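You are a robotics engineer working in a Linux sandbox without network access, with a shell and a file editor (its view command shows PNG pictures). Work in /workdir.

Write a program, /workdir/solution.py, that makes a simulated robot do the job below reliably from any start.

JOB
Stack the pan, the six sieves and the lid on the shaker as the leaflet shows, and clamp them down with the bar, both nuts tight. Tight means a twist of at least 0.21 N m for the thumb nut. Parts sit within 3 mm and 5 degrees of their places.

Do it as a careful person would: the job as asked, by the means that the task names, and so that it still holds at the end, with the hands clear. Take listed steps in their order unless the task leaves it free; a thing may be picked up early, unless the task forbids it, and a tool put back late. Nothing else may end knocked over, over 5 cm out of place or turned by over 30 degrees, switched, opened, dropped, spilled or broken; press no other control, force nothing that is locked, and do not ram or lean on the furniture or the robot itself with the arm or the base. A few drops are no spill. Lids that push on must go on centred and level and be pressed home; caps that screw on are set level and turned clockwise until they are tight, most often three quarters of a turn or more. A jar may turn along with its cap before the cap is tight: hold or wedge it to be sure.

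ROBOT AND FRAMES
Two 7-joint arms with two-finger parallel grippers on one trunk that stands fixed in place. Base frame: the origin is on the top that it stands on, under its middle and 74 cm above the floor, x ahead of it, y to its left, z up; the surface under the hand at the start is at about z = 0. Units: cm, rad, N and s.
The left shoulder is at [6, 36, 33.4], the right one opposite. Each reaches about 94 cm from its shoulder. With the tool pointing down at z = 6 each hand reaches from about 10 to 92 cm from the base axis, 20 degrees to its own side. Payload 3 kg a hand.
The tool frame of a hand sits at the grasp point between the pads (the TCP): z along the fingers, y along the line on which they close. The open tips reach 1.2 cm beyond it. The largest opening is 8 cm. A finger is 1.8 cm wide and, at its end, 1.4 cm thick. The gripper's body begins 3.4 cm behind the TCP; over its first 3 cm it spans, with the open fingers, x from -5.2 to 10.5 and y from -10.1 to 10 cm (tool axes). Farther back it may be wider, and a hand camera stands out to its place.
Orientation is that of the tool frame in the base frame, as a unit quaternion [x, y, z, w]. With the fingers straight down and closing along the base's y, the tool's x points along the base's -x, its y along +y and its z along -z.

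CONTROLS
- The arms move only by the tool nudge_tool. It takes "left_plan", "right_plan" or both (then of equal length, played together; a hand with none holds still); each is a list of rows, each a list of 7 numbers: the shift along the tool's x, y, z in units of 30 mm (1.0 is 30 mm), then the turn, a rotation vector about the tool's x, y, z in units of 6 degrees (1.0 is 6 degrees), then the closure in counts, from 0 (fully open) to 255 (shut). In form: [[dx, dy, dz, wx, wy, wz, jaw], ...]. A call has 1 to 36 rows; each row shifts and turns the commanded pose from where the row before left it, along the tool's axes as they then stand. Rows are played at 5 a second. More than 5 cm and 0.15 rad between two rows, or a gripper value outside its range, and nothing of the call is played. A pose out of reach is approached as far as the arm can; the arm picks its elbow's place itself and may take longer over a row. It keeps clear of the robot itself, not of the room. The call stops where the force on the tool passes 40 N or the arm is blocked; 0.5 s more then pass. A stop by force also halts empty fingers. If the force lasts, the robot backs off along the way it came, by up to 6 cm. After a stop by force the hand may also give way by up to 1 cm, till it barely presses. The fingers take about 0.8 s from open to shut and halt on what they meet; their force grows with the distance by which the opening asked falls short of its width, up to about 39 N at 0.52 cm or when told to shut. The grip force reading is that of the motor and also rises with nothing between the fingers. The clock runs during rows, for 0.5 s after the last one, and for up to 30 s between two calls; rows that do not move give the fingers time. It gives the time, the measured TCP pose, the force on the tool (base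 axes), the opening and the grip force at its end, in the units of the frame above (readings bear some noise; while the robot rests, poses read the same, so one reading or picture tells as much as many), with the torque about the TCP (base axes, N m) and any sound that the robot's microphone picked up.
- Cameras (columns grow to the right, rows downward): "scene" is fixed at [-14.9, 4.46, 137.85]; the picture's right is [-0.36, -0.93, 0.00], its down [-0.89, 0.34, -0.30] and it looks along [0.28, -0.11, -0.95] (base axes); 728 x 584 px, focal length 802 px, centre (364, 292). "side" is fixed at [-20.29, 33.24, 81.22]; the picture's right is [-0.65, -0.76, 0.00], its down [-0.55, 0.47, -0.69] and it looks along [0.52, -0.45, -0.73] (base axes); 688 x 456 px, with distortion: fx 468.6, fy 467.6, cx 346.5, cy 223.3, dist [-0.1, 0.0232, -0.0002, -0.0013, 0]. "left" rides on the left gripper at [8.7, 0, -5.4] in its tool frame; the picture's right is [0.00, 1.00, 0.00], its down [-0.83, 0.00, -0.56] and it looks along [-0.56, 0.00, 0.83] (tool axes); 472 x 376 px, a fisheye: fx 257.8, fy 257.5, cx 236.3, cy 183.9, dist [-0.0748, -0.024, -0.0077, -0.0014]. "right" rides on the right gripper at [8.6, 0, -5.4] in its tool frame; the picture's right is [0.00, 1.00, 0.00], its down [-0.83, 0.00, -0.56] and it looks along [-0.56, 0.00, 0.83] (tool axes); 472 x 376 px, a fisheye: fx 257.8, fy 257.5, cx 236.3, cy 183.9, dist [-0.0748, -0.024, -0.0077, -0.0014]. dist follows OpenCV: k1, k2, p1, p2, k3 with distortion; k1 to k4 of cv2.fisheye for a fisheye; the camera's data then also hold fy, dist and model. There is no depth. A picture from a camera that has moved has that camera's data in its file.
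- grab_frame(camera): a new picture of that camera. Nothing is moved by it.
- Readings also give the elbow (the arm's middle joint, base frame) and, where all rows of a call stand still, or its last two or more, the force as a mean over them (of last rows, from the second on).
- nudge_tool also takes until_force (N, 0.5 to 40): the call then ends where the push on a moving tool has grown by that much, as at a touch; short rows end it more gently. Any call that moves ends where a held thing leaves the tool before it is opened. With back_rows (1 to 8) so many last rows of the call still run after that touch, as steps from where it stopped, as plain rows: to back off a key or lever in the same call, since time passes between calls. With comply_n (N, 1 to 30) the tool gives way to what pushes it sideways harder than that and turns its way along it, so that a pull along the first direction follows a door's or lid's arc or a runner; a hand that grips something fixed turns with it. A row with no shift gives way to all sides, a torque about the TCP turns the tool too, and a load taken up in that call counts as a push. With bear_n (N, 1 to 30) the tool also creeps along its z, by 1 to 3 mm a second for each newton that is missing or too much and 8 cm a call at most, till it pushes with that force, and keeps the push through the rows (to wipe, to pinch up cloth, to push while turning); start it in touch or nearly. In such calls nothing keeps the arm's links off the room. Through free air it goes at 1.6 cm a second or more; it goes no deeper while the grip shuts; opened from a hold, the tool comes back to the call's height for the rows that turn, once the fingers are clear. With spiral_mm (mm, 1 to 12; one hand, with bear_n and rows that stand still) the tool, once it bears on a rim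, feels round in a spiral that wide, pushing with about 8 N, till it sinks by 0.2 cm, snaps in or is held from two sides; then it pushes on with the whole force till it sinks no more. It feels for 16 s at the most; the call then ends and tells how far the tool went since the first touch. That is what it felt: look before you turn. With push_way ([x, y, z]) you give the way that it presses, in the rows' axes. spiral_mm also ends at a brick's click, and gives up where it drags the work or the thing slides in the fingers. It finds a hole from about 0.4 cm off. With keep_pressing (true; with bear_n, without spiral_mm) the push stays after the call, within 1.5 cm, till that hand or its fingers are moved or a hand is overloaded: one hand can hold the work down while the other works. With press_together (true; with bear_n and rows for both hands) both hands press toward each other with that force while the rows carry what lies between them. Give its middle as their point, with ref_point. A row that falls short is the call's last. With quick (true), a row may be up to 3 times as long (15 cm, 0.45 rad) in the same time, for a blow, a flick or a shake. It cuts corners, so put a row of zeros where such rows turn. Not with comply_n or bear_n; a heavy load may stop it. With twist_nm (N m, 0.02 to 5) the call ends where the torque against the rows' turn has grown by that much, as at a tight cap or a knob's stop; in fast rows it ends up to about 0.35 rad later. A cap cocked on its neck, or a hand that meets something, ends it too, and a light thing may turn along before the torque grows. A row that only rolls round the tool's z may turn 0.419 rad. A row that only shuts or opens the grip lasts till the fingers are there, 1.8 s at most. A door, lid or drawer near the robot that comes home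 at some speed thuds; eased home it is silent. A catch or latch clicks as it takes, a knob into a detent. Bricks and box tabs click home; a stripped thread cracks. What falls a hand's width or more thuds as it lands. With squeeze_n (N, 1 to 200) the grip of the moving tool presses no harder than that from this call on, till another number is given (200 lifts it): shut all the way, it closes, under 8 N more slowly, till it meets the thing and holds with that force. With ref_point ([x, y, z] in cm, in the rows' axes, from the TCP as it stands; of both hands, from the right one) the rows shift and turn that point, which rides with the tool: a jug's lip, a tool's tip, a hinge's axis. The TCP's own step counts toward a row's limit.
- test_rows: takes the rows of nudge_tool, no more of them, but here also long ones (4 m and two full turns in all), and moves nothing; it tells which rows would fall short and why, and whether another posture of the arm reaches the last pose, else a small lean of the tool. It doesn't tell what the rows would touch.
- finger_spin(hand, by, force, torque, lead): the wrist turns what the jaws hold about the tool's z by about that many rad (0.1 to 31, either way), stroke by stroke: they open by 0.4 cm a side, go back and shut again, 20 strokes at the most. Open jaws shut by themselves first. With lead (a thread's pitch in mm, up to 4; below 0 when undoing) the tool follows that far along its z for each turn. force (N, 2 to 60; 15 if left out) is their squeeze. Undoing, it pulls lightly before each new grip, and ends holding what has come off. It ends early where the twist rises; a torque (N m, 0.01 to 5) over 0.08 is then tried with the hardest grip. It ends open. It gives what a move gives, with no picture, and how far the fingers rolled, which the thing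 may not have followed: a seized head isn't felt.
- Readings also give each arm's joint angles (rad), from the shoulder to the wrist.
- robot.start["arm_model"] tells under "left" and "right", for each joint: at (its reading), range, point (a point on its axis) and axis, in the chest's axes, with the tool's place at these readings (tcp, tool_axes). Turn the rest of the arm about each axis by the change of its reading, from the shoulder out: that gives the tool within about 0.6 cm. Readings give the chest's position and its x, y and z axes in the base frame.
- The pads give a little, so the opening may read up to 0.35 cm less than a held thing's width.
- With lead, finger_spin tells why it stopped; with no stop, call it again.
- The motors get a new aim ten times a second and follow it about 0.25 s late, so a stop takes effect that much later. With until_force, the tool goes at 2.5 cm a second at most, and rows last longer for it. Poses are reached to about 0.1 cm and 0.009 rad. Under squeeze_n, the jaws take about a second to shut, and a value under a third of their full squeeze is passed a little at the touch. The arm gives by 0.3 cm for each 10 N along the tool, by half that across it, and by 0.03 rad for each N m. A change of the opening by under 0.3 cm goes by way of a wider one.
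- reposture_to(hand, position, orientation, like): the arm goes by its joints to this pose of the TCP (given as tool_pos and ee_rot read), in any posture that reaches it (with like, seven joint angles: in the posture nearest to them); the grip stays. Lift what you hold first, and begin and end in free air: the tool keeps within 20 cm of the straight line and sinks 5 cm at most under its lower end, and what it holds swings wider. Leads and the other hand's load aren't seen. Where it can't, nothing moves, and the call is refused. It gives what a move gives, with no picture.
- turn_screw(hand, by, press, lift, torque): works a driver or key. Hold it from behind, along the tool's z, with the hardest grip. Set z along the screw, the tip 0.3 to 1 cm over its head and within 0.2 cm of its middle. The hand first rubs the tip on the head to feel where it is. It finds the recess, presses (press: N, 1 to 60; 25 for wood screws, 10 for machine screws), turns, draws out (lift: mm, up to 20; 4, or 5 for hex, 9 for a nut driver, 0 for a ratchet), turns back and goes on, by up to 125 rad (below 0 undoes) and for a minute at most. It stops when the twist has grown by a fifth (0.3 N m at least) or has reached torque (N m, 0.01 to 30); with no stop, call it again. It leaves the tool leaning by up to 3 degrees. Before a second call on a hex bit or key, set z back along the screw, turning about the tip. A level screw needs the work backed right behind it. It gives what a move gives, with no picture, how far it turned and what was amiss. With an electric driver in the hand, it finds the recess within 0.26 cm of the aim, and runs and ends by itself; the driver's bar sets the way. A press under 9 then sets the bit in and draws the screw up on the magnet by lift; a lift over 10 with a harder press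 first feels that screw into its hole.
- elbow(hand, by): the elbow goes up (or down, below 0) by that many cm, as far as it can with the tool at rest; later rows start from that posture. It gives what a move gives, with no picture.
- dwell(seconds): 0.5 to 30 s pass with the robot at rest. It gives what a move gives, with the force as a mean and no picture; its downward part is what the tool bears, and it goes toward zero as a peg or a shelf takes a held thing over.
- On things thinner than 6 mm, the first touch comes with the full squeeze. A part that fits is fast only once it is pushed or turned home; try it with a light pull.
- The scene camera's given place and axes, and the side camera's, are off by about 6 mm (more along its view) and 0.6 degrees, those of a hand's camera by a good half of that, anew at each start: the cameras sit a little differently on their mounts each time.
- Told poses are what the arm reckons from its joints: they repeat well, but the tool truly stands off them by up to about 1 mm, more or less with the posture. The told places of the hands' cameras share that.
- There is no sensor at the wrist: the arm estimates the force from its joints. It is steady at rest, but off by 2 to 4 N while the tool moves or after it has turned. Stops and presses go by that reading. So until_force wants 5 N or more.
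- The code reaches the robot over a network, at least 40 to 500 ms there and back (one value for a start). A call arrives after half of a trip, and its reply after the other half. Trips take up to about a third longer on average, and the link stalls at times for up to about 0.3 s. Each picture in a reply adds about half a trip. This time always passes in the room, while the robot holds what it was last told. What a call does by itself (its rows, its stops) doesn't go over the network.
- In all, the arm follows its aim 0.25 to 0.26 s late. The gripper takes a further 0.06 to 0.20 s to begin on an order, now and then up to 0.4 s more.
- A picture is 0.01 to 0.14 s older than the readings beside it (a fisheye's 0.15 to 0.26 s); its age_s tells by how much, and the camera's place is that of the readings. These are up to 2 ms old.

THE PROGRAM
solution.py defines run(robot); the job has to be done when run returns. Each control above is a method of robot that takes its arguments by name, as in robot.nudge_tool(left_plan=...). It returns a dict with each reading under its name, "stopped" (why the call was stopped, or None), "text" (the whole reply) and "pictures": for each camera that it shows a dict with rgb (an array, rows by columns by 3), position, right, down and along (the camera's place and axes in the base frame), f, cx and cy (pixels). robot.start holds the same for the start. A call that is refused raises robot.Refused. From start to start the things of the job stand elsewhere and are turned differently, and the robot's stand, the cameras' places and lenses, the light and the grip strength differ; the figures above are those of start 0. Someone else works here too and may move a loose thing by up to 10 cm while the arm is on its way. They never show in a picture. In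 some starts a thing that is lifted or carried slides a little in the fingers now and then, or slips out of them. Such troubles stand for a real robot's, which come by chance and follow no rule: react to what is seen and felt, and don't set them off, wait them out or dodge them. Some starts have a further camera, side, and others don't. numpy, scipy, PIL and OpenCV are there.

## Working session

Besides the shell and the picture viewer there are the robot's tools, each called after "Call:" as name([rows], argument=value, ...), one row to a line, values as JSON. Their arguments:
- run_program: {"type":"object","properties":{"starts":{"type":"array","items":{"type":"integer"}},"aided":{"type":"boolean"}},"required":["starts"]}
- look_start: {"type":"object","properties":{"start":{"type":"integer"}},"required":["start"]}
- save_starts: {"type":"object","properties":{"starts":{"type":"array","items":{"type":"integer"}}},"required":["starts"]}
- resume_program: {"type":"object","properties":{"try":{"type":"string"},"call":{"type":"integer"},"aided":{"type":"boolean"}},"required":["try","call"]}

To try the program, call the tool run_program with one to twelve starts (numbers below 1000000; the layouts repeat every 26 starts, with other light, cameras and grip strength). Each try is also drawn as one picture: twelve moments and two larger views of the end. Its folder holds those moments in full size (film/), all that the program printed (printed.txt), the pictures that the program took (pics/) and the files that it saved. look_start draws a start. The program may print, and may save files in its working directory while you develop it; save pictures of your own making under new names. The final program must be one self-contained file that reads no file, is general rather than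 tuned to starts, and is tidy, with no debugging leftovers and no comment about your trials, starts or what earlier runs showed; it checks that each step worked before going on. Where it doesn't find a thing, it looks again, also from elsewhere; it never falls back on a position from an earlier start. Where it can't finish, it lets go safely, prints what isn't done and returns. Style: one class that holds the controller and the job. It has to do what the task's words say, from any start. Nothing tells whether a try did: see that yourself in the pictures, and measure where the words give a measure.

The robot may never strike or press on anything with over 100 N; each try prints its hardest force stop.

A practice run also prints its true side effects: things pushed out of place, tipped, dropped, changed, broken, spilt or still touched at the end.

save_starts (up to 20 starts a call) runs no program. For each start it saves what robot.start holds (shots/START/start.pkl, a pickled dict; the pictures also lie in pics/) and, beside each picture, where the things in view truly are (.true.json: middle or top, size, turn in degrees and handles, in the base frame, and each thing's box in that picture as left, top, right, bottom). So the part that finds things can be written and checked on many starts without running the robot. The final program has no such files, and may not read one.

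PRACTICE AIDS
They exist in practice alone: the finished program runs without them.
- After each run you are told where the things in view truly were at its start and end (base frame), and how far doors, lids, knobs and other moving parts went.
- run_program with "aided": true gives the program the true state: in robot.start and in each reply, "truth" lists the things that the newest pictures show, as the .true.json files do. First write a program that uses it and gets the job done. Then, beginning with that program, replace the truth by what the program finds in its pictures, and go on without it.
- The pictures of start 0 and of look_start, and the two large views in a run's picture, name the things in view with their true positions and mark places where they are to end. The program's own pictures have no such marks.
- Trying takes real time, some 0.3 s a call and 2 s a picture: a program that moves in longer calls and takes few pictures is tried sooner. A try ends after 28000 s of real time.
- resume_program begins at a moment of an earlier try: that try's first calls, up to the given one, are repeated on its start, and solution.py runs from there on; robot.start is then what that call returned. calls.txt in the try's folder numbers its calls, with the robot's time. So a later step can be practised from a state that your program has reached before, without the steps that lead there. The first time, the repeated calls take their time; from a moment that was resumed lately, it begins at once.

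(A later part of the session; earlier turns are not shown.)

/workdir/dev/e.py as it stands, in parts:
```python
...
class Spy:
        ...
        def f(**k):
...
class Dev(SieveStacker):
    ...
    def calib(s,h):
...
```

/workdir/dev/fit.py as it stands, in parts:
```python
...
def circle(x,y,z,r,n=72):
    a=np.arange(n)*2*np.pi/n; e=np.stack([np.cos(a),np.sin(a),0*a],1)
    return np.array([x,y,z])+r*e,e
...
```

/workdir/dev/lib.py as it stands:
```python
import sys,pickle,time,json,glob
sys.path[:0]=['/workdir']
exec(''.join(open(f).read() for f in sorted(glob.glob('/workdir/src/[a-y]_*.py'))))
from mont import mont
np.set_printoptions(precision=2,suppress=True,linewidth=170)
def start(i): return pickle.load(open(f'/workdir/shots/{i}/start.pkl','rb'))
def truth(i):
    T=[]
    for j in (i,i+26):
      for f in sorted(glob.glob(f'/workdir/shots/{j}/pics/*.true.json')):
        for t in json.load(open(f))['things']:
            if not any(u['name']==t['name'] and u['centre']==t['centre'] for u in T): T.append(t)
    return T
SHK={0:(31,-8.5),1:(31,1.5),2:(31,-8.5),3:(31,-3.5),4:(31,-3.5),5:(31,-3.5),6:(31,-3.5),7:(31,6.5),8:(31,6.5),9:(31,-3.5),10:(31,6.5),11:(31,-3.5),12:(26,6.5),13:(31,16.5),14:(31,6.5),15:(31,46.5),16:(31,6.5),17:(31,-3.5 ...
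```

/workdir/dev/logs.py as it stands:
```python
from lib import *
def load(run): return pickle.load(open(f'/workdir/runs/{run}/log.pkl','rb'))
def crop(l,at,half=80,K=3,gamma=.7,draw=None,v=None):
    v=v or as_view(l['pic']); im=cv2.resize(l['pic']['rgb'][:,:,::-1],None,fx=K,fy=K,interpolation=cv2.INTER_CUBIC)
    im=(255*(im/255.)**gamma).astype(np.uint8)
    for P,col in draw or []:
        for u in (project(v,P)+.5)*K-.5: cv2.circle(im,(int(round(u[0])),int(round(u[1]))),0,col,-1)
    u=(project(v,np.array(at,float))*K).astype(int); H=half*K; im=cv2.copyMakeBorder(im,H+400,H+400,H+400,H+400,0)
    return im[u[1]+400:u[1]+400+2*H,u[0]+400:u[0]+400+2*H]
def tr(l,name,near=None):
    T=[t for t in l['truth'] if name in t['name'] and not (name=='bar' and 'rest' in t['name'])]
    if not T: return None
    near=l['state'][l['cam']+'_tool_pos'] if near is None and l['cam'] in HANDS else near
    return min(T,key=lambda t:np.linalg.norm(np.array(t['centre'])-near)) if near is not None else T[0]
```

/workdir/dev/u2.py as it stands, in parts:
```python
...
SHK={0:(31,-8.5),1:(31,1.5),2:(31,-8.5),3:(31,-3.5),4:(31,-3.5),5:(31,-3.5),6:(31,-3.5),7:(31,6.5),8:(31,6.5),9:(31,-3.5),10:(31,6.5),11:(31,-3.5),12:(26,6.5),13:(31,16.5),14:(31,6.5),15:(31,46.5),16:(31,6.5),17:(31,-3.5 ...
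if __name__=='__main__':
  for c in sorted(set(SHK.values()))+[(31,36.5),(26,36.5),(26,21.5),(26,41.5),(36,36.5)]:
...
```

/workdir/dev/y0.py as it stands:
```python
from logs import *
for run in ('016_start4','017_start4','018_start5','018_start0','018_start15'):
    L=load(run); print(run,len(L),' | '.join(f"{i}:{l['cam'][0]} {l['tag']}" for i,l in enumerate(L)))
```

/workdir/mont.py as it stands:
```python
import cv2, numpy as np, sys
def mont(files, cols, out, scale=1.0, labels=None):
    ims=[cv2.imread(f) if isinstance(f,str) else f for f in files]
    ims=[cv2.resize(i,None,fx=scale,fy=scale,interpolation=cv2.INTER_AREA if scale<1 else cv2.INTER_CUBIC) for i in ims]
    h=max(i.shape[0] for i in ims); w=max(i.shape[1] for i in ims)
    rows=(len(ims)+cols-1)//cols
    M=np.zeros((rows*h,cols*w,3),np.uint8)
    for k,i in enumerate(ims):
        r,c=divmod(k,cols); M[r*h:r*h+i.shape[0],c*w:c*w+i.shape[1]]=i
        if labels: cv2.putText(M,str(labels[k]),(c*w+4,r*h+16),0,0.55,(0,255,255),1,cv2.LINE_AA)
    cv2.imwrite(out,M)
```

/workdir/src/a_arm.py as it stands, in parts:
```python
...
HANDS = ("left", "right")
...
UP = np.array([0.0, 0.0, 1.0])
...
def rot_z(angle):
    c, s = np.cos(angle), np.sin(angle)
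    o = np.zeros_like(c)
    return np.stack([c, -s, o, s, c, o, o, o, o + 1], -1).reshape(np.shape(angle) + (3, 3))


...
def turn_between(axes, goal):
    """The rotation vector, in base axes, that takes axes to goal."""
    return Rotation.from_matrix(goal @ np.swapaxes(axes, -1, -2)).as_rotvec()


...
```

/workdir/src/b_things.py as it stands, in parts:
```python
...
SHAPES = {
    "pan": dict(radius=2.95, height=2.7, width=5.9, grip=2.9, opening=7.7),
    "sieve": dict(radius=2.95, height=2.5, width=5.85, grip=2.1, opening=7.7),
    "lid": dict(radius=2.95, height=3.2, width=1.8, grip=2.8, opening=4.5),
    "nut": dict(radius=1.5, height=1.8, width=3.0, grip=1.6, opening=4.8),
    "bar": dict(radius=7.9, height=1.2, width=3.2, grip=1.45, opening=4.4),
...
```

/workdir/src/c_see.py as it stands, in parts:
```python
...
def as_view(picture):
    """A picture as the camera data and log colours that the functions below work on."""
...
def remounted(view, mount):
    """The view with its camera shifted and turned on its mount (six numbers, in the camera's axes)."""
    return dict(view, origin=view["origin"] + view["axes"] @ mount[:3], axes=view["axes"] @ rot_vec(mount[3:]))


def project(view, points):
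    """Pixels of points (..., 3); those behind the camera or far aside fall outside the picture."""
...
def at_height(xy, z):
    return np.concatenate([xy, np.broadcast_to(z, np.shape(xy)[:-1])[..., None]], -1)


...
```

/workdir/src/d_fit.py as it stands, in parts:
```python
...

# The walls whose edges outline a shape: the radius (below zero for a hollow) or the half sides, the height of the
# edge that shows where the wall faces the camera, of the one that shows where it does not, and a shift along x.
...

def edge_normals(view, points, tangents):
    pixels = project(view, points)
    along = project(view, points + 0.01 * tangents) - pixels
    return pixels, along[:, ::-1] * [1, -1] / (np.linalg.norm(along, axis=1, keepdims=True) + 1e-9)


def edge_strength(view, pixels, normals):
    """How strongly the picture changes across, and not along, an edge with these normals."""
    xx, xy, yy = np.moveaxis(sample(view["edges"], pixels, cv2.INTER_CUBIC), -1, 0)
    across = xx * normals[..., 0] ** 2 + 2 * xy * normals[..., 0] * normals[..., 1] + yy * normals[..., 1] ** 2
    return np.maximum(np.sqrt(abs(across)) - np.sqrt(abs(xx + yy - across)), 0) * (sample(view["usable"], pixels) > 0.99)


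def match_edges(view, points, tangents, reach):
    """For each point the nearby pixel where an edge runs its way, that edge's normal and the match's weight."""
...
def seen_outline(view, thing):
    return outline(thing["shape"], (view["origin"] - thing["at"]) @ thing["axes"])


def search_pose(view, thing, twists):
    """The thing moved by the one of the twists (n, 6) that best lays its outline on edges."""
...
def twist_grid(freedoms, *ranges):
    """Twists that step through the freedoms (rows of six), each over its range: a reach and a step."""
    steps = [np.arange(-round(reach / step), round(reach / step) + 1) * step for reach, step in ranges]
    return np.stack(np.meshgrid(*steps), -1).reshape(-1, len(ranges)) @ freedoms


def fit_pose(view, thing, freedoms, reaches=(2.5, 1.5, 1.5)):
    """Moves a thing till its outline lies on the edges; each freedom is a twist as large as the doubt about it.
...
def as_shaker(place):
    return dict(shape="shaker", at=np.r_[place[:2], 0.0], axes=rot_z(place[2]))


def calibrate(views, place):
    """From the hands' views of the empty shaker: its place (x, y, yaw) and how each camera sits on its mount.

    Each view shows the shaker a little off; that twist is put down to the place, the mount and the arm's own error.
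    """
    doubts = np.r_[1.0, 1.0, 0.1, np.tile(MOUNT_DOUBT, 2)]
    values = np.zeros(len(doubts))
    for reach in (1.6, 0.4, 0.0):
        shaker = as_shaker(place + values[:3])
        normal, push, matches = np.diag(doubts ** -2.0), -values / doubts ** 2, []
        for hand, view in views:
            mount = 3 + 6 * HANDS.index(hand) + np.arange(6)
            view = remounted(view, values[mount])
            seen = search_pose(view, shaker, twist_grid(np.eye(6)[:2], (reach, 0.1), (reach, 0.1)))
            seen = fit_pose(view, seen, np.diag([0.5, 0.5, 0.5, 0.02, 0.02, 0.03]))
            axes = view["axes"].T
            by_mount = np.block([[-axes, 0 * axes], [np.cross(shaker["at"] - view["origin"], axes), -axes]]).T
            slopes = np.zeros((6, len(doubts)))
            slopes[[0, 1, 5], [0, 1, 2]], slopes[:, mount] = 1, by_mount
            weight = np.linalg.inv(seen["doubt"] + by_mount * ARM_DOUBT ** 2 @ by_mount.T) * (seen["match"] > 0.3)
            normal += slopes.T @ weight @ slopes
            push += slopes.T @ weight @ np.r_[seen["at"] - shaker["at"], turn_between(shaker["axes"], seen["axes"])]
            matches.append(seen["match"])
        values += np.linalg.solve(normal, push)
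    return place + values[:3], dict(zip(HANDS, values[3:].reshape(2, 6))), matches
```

```bash
cd /workdir; python - <<'E'
s=open('src/d_fit.py').read()
i=s.index('def calibrate')
s=s[:i]+'''def calibrate(views, place, doubt):
    """From one hand's views of the empty shaker: the shaker's place (x, y, yaw) and how the camera sits on its mount.

    Each view shows the shaker a little off; that twist is put down to the place, the mount and the arm's own error.
    """
    doubts = np.r_[doubt, doubt, doubt / 10, MOUNT_DOUBT]
    values = np.zeros(len(doubts))
    for reach in (1.6, 0.4, 0.0):
        shaker = as_shaker(place + values[:3])
        normal, push, matched = np.diag(doubts ** -2.0), -values / doubts ** 2, 0
        for view in views:
            view = remounted(view, values[3:])
            seen = search_pose(view, shaker, twist_grid(np.eye(6)[:2], (reach, 0.1), (reach, 0.1)))
            seen = fit_pose(view, seen, np.diag([0.5, 0.5, 0.5, 0.02, 0.02, 0.03]))
            if seen["match"] > 0.35:
                axes = view["axes"].T
                by_mount = np.block([[-axes, 0 * axes], [np.cross(shaker["at"] - view["origin"], axes), -axes]]).T
                slopes = np.c_[np.eye(6)[:, [0, 1, 5]], by_mount]
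                weighted = slopes.T @ np.linalg.inv(seen["doubt"] + by_mount * ARM_DOUBT ** 2 @ by_mount.T)
                normal += weighted @ slopes
                push += weighted @ np.r_[seen["at"] - shaker["at"], turn_between(shaker["axes"], seen["axes"])]
                matched += 1
        values += np.linalg.solve(normal, push)
    return place + values[:3], values[3:], matched
'''
open('src/d_fit.py','w').write(s)
E
cat > dev/x2.py <<'E'
from logs import *
np.set_printoptions(precision=3)
C={}
for run in ('013_start4','018_start5','018_start15','018_start0','018_start22'):
    L=[l for l in load(run) if l['tag'].startswith('calib')]
    n=int(run.split('start')[1]); c=np.r_[SHK[n],0.]; p=c+[.3,-.3,0]; C[n]={}
    for h,d in zip(HANDS,(1,.2)):
        V=[as_view(l['pic']) for l in L if l['cam']==h]
        p,m,q=calibrate(V,p,d); print(run,h,len(V),p-c,m,q,end=' '); C[n][h]=(p,m)
        print(*[(fit_pose(remounted(v,m),as_shaker(p),np.eye(6)[:2])['at'][:2]-p[:2]).round(2) for v in V])
pickle.dump(C,open('calib.pkl','wb'))
E
cat >> dev/logs.py <<'E'
CAL=pickle.load(open('/workdir/dev/calib.pkl','rb'))
def view(run,l):
    v=as_view(l['pic']); return remounted(v,CAL[int(run.split('start')[1])][l['cam']][1]) if l['cam'] in HANDS else v
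def thing_of(t):
    n=t['name']; c=np.array(t['centre'],float)
    shape={'catch pan':'pan','sieve lid':'lid','thumb nut':'nut','clamp bar':'bar','bar rest':'rest'}.get(n,'sieve' if n.endswith(' sieve') else None)
    if not shape: return None
    z=c[2]-SHAPES[shape]['height']/2
    return dict(shape=shape,name=n.split()[0] if shape=='sieve' else shape,at=np.r_[c[:2],z if z>.2 else 0],axes=rot_z(np.radians(t['yaw'])) if shape in('bar','rest') else np.eye(3),tilt=t.get('tilt'))
def pts(v,t): return t['at']+seen_outline(v,t)[0]@t['axes'].T
E
cd dev; touch calib.pkl; sed -i 's/^CAL=pickle.load(\(.*\))$/CAL=pickle.load(\1)/' logs.py; python x2.py; cat > y1.py <<'E'
from logs import *
ims=[]
for run,idx in (('018_start5',(17,18,24,25,70,71)),('018_start0',(17,18,24,25,66,67))):
    L=load(run)
    for i in idx:
        l=L[i]; nm=(l['tag'] if 'near' in l['tag'] else L[i-1]['tag']).split()[1]; t=thing_of(tr(l,nm)); v=view(run,l)
        ims.append(crop(l,t['at']+[0,0,1],half=95,K=2,v=v,draw=[(pts(v,t),(0,0,255))]))
mont(ims,4,'../v/a.png')
E
python y1.py
```

```text
013_start4 left 8 [-0.099  0.025 -0.004] [ 0.244 -0.195 -0.18  -0.     0.     0.002] 8 [-0.01  0.05] [-0.02  0.1 ] [-0.05  0.03] [-0.02 -0.01] [0.02 0.02] [0.01 0.01] [-0.02 -0.01] [-0.04 -0.03]
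013_start4 right 8 [-0.078 -0.005 -0.001] [ 0.248 -0.225  0.052 -0.     0.005  0.001] 8 [-0.02  0.05] [0.01 0.02] [-0.02  0.03] [0.01 0.01] [0.01 0.  ] [ 0.01 -0.01] [ 0.   -0.01] [0.01 0.01]
018_start5 left 6 [ 0.07  -0.026 -0.001] [ 0.429  0.05   0.08  -0.004  0.006 -0.002] 6 [-0.08 -0.02] [-0.04 -0.  ] [0.02 0.08] [-0.01  0.04] [ 0.06 -0.04] [ 0.03 -0.02]
018_start5 right 6 [-0.151  0.005 -0.003] [-0.099 -0.005 -0.051  0.004  0.005  0.002] 6 [-0.02  0.01] [0.01 0.03] [0.02 0.04] [-0.01 -0.01] [-0.02  0.01] [ 0.   -0.02]
018_start15 left 6 [ 0.049 -0.024  0.002] [ 0.269  0.058  0.49  -0.     0.002  0.002] 6 [-0.02  0.  ] [-0.01  0.  ] [-0.01  0.  ] [-0.06  0.03] [-0.01  0.02] [ 0.03 -0.01]
018_start15 right 1 [ 0.164  0.075 -0.003] [ 0.181 -0.212  0.096  0.001  0.001 -0.002] 1 [0.01 0.01]
018_start0 left 6 [-0.069  0.016  0.002] [-0.007  0.124  0.221 -0.005 -0.001 -0.001] 6 [-0.01  0.03] [-0.01 -0.01] [0.04 0.04] [-0.01  0.03] [ 0.02 -0.02] [ 0.01 -0.01]
018_start0 right 6 [-0.037 -0.042 -0.002] [-0.078  0.122  0.772  0.004  0.004 -0.   ] 6 [0.02 0.05] [ 0.04 -0.04] [-0.    0.04] [-0.02  0.  ] [-0.01 -0.01] [-0.01 -0.01]
018_start22 left 5 [ 0.1    0.001 -0.   ] [-0.071  0.149 -0.38   0.002  0.004  0.002] 5 [-0.01 -0.02] [-0.04 -0.03] [0.02 0.1 ] [ 0.01 -0.01] [ 0.03 -0.  ]
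018_start22 right 3 [ 0.022 -0.051  0.004] [-0.205  0.461 -0.361 -0.003  0.004  0.005] 3 [0.02 0.03] [-0.   -0.03] [0.03 0.03]
```

View /workdir/v/a.png

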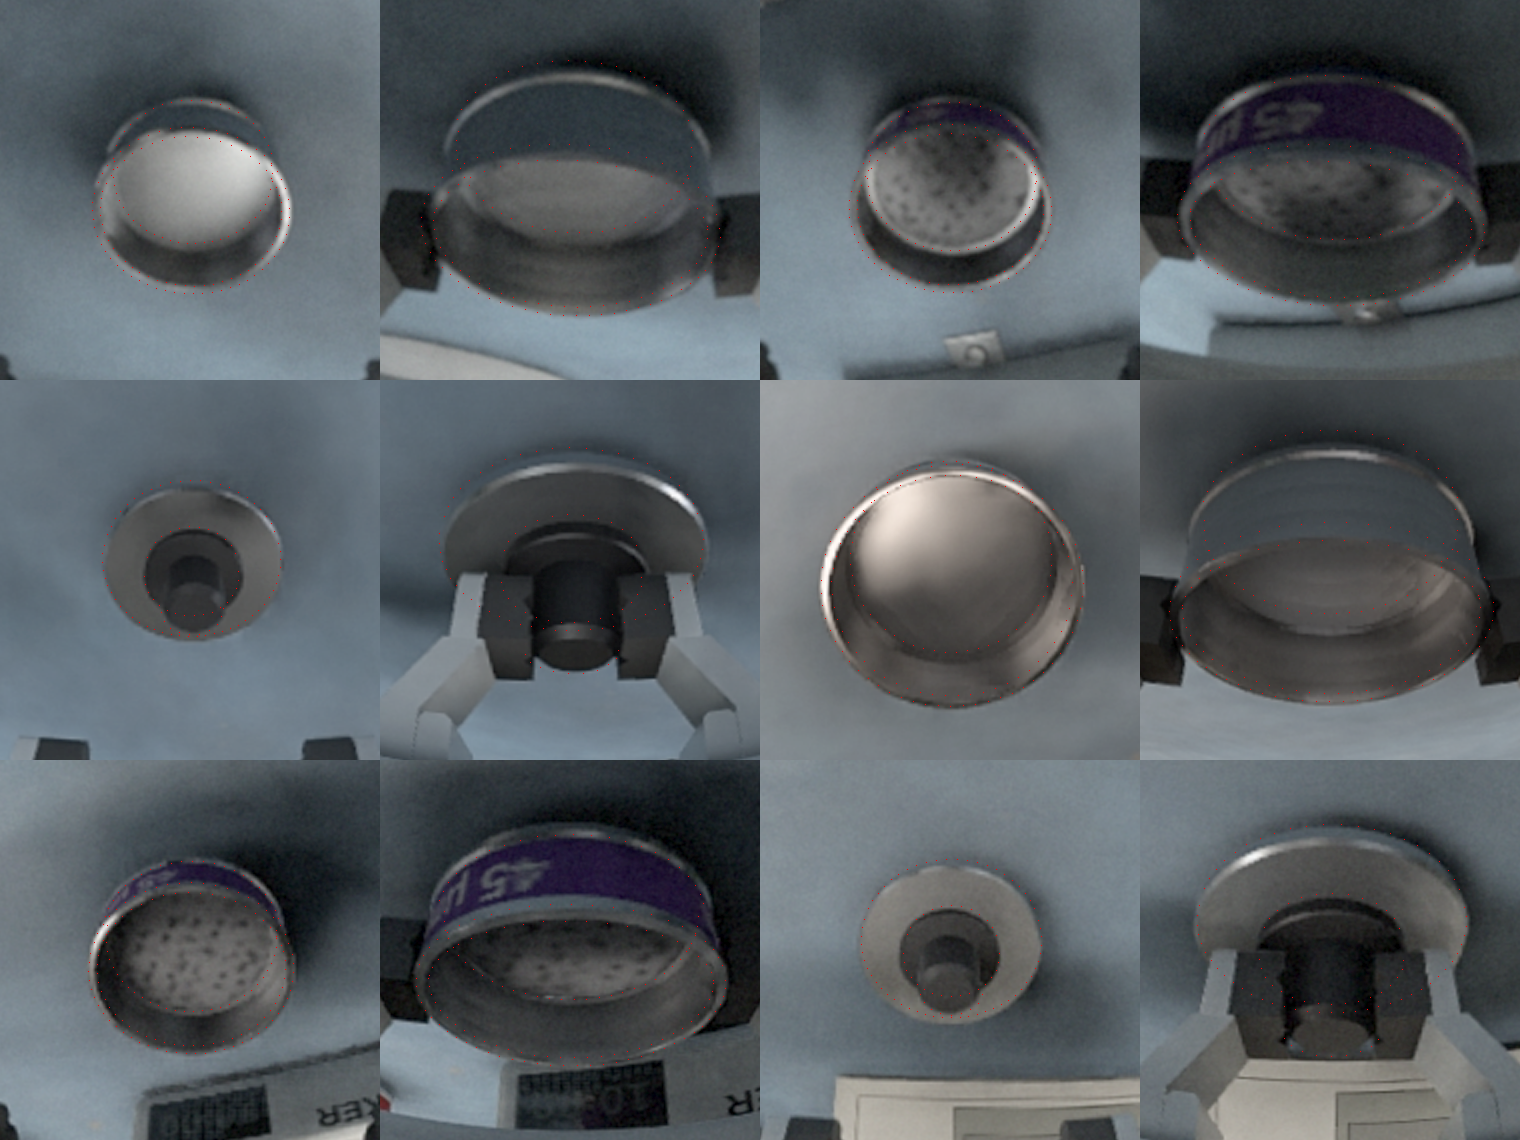

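```bash
cd /workdir/dev; cat > y2.py <<'E'
from logs import *
import os
def samples():
    S=[]
    for run in ('016_start4','017_start4','018_start5','018_start0','018_start15'):
        L=load(run); nm=None
        for i,l in enumerate(L):
            tag=l['tag'].split()
            if tag[0]=='near': nm=tag[1]
            if tag[0] in('near','load','above','placed','touch','carry') and l['cam'] in HANDS:
                if len(tag)>1: nm=tag[1]
                t=tr(l,nm)
                if t is None: continue
                th=thing_of(t); 
                if np.linalg.norm(th['at']-l['state'][l['cam']+'_tool_pos'])>14: continue
                S.append(dict(run=run,i=i,kind=tag[0],thing=th,l=l))
    return S
if __name__=='__main__':
    S=samples(); ims=[]
    r=np.arange(0.3,3.3,.015); z=np.arange(3.5,-.3,-.015); Rr,Z=np.meshgrid(r,z)
    for shape in ('pan','sieve','lid','nut'):
      for side in (0,np.pi):
        ch=[]
        for kinds in (('near',),('load',),('above','carry')):
            acc=np.zeros(Rr.shape); n=0
            for s in [s for s in S if s['thing']['shape']==shape and s['kind'] in kinds and s['thing']['tilt']<2][:14]:
                v=view(s['run'],s['l']); t=s['thing']; e=v['origin']-t['at']; a0=np.arctan2(e[1],e[0])+side
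                for a in a0+np.linspace(-.9,.9,7):
                    d=np.array([np.cos(a),np.sin(a),0]); P=(t['at']+Rr[...,None]*d+Z[...,None]*UP).reshape(-1,3)
                    px,nn=edge_normals(v,P,np.cross(d,UP)); st=edge_strength(v,px.reshape(Rr.shape+(2,)),nn.reshape(Rr.shape+(2,)))
                    acc+=st/(st+.1); n+=1
            ch.append(acc/max(n,1))
        im=np.clip(np.dstack([ch[2],ch[1],ch[0]])*420,0,255).astype(np.uint8); im=cv2.resize(im,None,fx=1.9,fy=1.9)
        for x in np.arange(.5,3.3,.5):
            for y in np.arange(0,3.5,.5): cv2.circle(im,(int((x-.3)/.015*1.9),int((3.5-y)/.015*1.9)),1 if x%1 or y%1 else 2,(255,255,255),-1)
        ims.append(im)
    mont(ims,4,'../v/a.png',1,[s+' '+k for s in('pan','sieve','lid','nut') for k in('front','back')])
E
time python y2.py
```

```text
real	0m28.940s
user	0m28.772s
sys	0m0.272s
```

View /workdir/v/a.png

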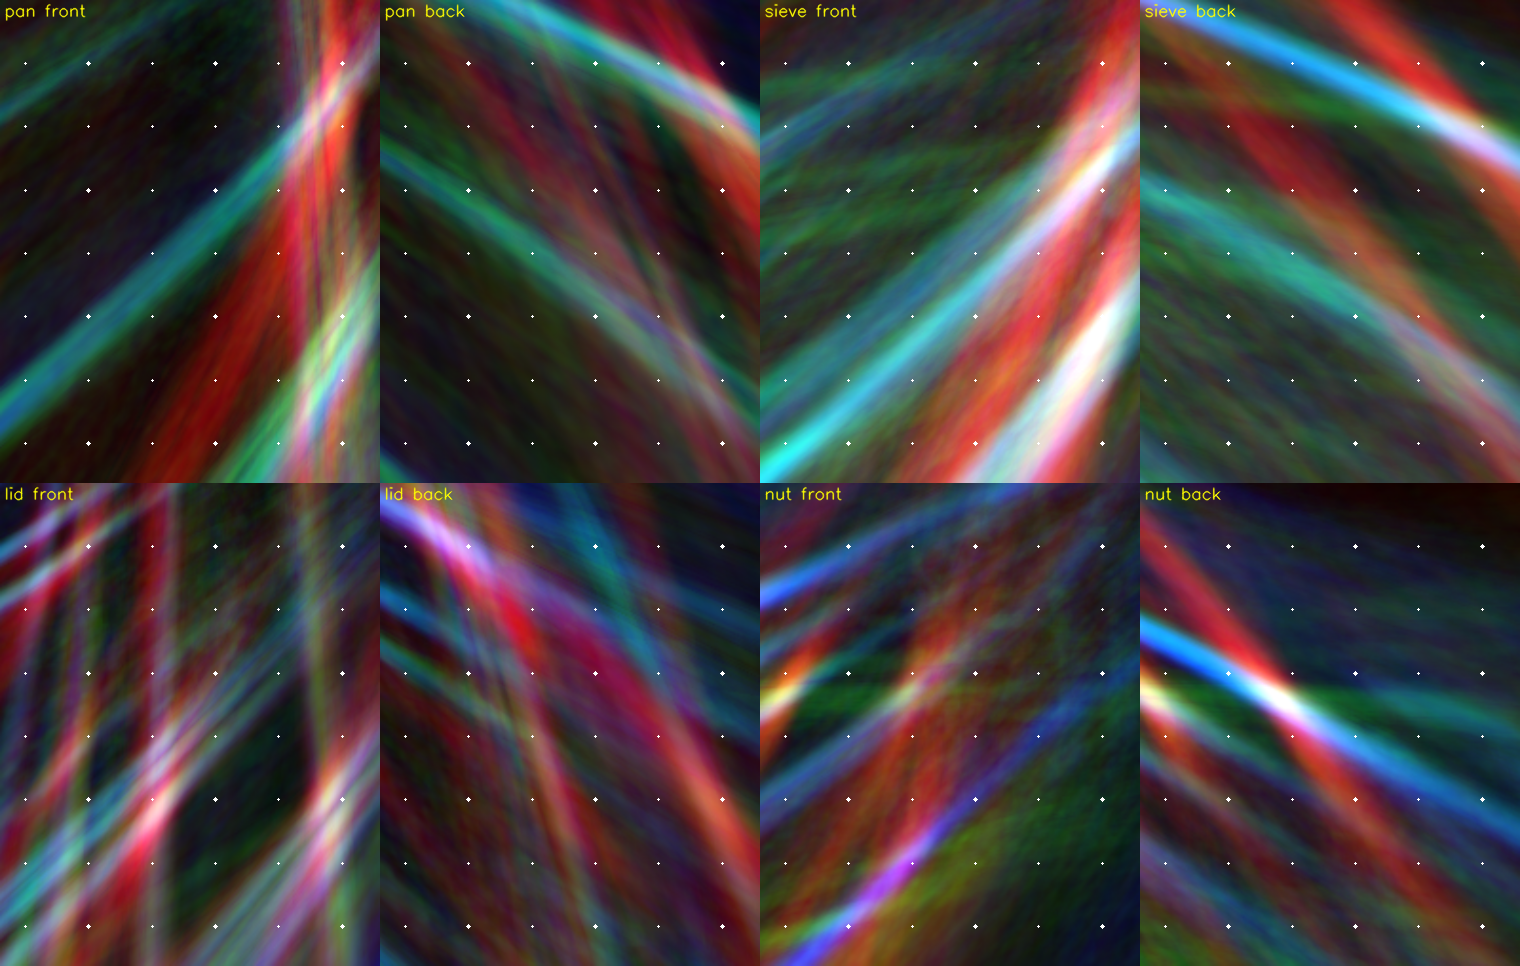

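```bash
cd /workdir; python - <<'E'
s=open('src/d_fit.py').read()
i=s.index('# The walls whose'); j=s.index('def edge_normals')
s=s[:i]+'''# The edges that outline a shape: the radius or the half sides, the height, the part that shows and a shift along x.
NEAR, FAR, ALL = 1, -1, 0
EDGES = {
    "shaker": [(3.44, 5.46, NEAR, 0), (3.44, 5.91, FAR, 0), (2.79, 5.89, NEAR, 0), (2.79, 5.48, FAR, 0),
               ((4.53, 7.54), 5.18, NEAR, 0), ((4.53, 7.54), 5.52, FAR, 0), ((6.95, 8.45), 4.07, FAR, 0)],
    "pan": [(2.83, 2.67, NEAR, 0), (2.83, 0.5, NEAR, 0), (3.0, 2.69, FAR, 0), (2.75, 0.65, FAR, 0)],
    "sieve": [(2.8, 2.45, NEAR, 0), (2.9, 2.12, NEAR, 0), (2.9, 0.66, NEAR, 0), (3.02, 2.4, FAR, 0), (2.67, 0.7, FAR, 0)],
    "lid": [(2.89, 1.0, NEAR, 0), (1.55, 1.08, NEAR, 0), (0.9, 2.93, NEAR, 0), (2.9, 1.08, FAR, 0), (1.56, 1.47, FAR, 0), (0.78, 3.09, FAR, 0)],
    "nut": [(1.5, 1.85, NEAR, 0), (1.4, 0.45, NEAR, 0), (1.4, 1.77, FAR, 0), (0.45, 1.8, ALL, 0)],
    "bar": [((7.7, 1.6), 0.0, NEAR, 0), ((7.7, 1.6), 1.2, FAR, 0), (1.05, 1.2, ALL, 0), (0.55, 1.2, ALL, 6.2), (0.55, 1.2, ALL, -6.2)],
}


def outline(shape, eye):
    """Points on the edges of a shape that show from the eye, and the edges' directions, in the shape's frame."""
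    points, tangents = [], []
    for size, height, part, shift in EDGES[shape]:
        if np.ndim(size):
            xs, ys = (np.linspace(0.4 - half, half - 0.4, int(4 * half) + 2) for half in size)
            rows = np.array([(x, s * size[1], 0, s) for s in (1, -1) for x in xs]
                            + [(s * size[0], y, s, 0) for s in (1, -1) for y in ys])
            xy, outward = rows[:, :2], rows[:, 2:]
        else:
            outward = rot_z(np.linspace(0, 2 * np.pi, 8 + int(16 * size), endpoint=False))[:, :2, 0]
            xy = size * outward + [shift, 0]
        shows = part * ((eye[:2] - xy) * outward).sum(1) >= 0
        points.append(at_height(xy[shows], height))
        tangents.append(np.cross(at_height(outward[shows], 0.0), UP))
    return np.concatenate(points), np.concatenate(tangents)


'''+s[j:]
open('src/d_fit.py','w').write(s)
E
cd dev; cat > y3.py <<'E'
from y2 import *
import lib
S=samples()
def tune(shape):
    E=[list(e) for e in EDGES[shape]]; E0=[list(e) for e in E]
    V=[(view(s['run'],s['l']),s['thing'],s) for s in S if s['thing']['shape']==shape and s['thing']['tilt']<1.5 and s['kind'] in('near','load','above','placed')]
    off=np.zeros((len(V),3)); n=2*len(E)
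    for it in range(6):
        H=np.eye(n+3*len(V))/.04**2; H[:n,:n]=np.eye(n)/.1**2; g=np.r_[(np.array([[np.ravel(e[0])[-1],e[1]] for e in E])-np.array([[np.ravel(e[0])[-1],e[1]] for e in E0])).ravel()/.1**2,off.ravel()/.04**2]; W=np.zeros((len(E),2)); 
        for i,(v,t,s) in enumerate(V):
            t=dict(t,at=t['at']+off[i])
            for k,e in enumerate(E):
                EDGES['x']=[e]; P,T=seen_outline(v,dict(t,shape='x'))
                if not len(P): continue
                P=t['at']+P@t['axes'].T; T=T@t['axes'].T
                px,nn,w=match_edges(v,P,T,2.5 if it<3 else 1.5); f=lambda d:((project(v,P+d)-px)*nn).sum(1); r=f(0)
                J=np.stack([(f(1e-3*d)-r)/1e-3 for d in (np.cross(UP,T),UP,*np.eye(3))],1); w=w/(1+(r/.7)**2); idx=np.r_[2*k,2*k+1,n+3*i+np.arange(3)]
                H[np.ix_(idx,idx)]+=J.T*w@J; g[idx]+=J.T*w@r; W[k]+=w.sum(),len(w)
        x=-np.linalg.solve(H,g); off+=x[n:].reshape(-1,3)
        for k,e in enumerate(E): e[0]=e[0]+x[2*k] if not np.ndim(e[0]) else tuple(np.array(e[0])+x[2*k]); e[1]+=x[2*k+1]
    print(shape,len(V),[(np.round(e[0],2).tolist(),round(float(e[1]),2),{1:'NEAR',-1:'FAR',0:'ALL'}[e[2]],e[3]) for e in E],W[:,0]/W[:,1],off.std(0),off.mean(0))
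for sh in sys.argv[1:]: tune(sh)
E
python y3.py pan sieve lid nut bar; cat > y1.py <<'E'
from y2 import *
S=samples(); ims=[]
for sh in ('nut','bar'):
  for kind in ('near','load','above','placed'):
    for s in [s for s in S if s['thing']['shape']==sh and s['kind']==kind and s['run'] in('018_start0','018_start15')][::-1][::2 if sh=='nut' else 1][:2]:
        l=s['l']; t=s['thing']; v=view(s['run'],l)
        ims.append(crop(l,t['at']+[0,0,1],half=90 if sh=='nut' else 180,K=2,v=v,draw=[(pts(v,t),(0,0,255))])); ims[-1]=cv2.resize(ims[-1],(380,380),interpolation=cv2.INTER_AREA)
mont(ims,4,'../v/a.png')
E
python y1.py
```

```text
pan 16 [(2.82, 2.65, 'NEAR', 0), (2.82, 0.47, 'NEAR', 0), (2.96, 2.67, 'FAR', 0), (2.75, 0.68, 'FAR', 0)] [0.48 0.45 0.47 0.39] [0.03 0.02 0.03] [-0.01  0.   -0.  ]
sieve 105 [(2.78, 2.43, 'NEAR', 0), (2.94, 2.14, 'NEAR', 0), (2.86, 0.62, 'NEAR', 0), (2.97, 2.42, 'FAR', 0), (2.75, 0.7, 'FAR', 0)] [0.5  0.58 0.45 0.53 0.47] [0.03 0.03 0.04] [-0.01 -0.   -0.  ]
lid 21 [(2.88, 1.02, 'NEAR', 0), (1.54, 0.93, 'NEAR', 0), (0.93, 3.0, 'NEAR', 0), (2.9, 0.96, 'FAR', 0), (1.54, 1.43, 'FAR', 0), (0.72, 3.15, 'FAR', 0)] [0.6  0.65 0.46 0.46 0.4  0.54] [0.03 0.03 0.03] [-0.02  0.   -0.  ]
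nut 42 [(1.44, 1.82, 'NEAR', 0), (1.43, 0.52, 'NEAR', 0), (1.41, 1.77, 'FAR', 0), (0.42, 1.78, 'ALL', 0)] [0.5  0.46 0.66 0.57] [0.03 0.02 0.03] [-0.02  0.01  0.  ]
bar 13 [([7.69, 1.59], -0.01, 'NEAR', 0), ([7.69, 1.59], 1.11, 'FAR', 0), (0.99, 1.17, 'ALL', 0), (0.5, 1.17, 'ALL', 6.2), (0.52, 1.16, 'ALL', -6.2)] [0.49 0.51 0.44 0.36 0.42] [0.03 0.04 0.04] [-0.02 -0.   -0.  ]
```

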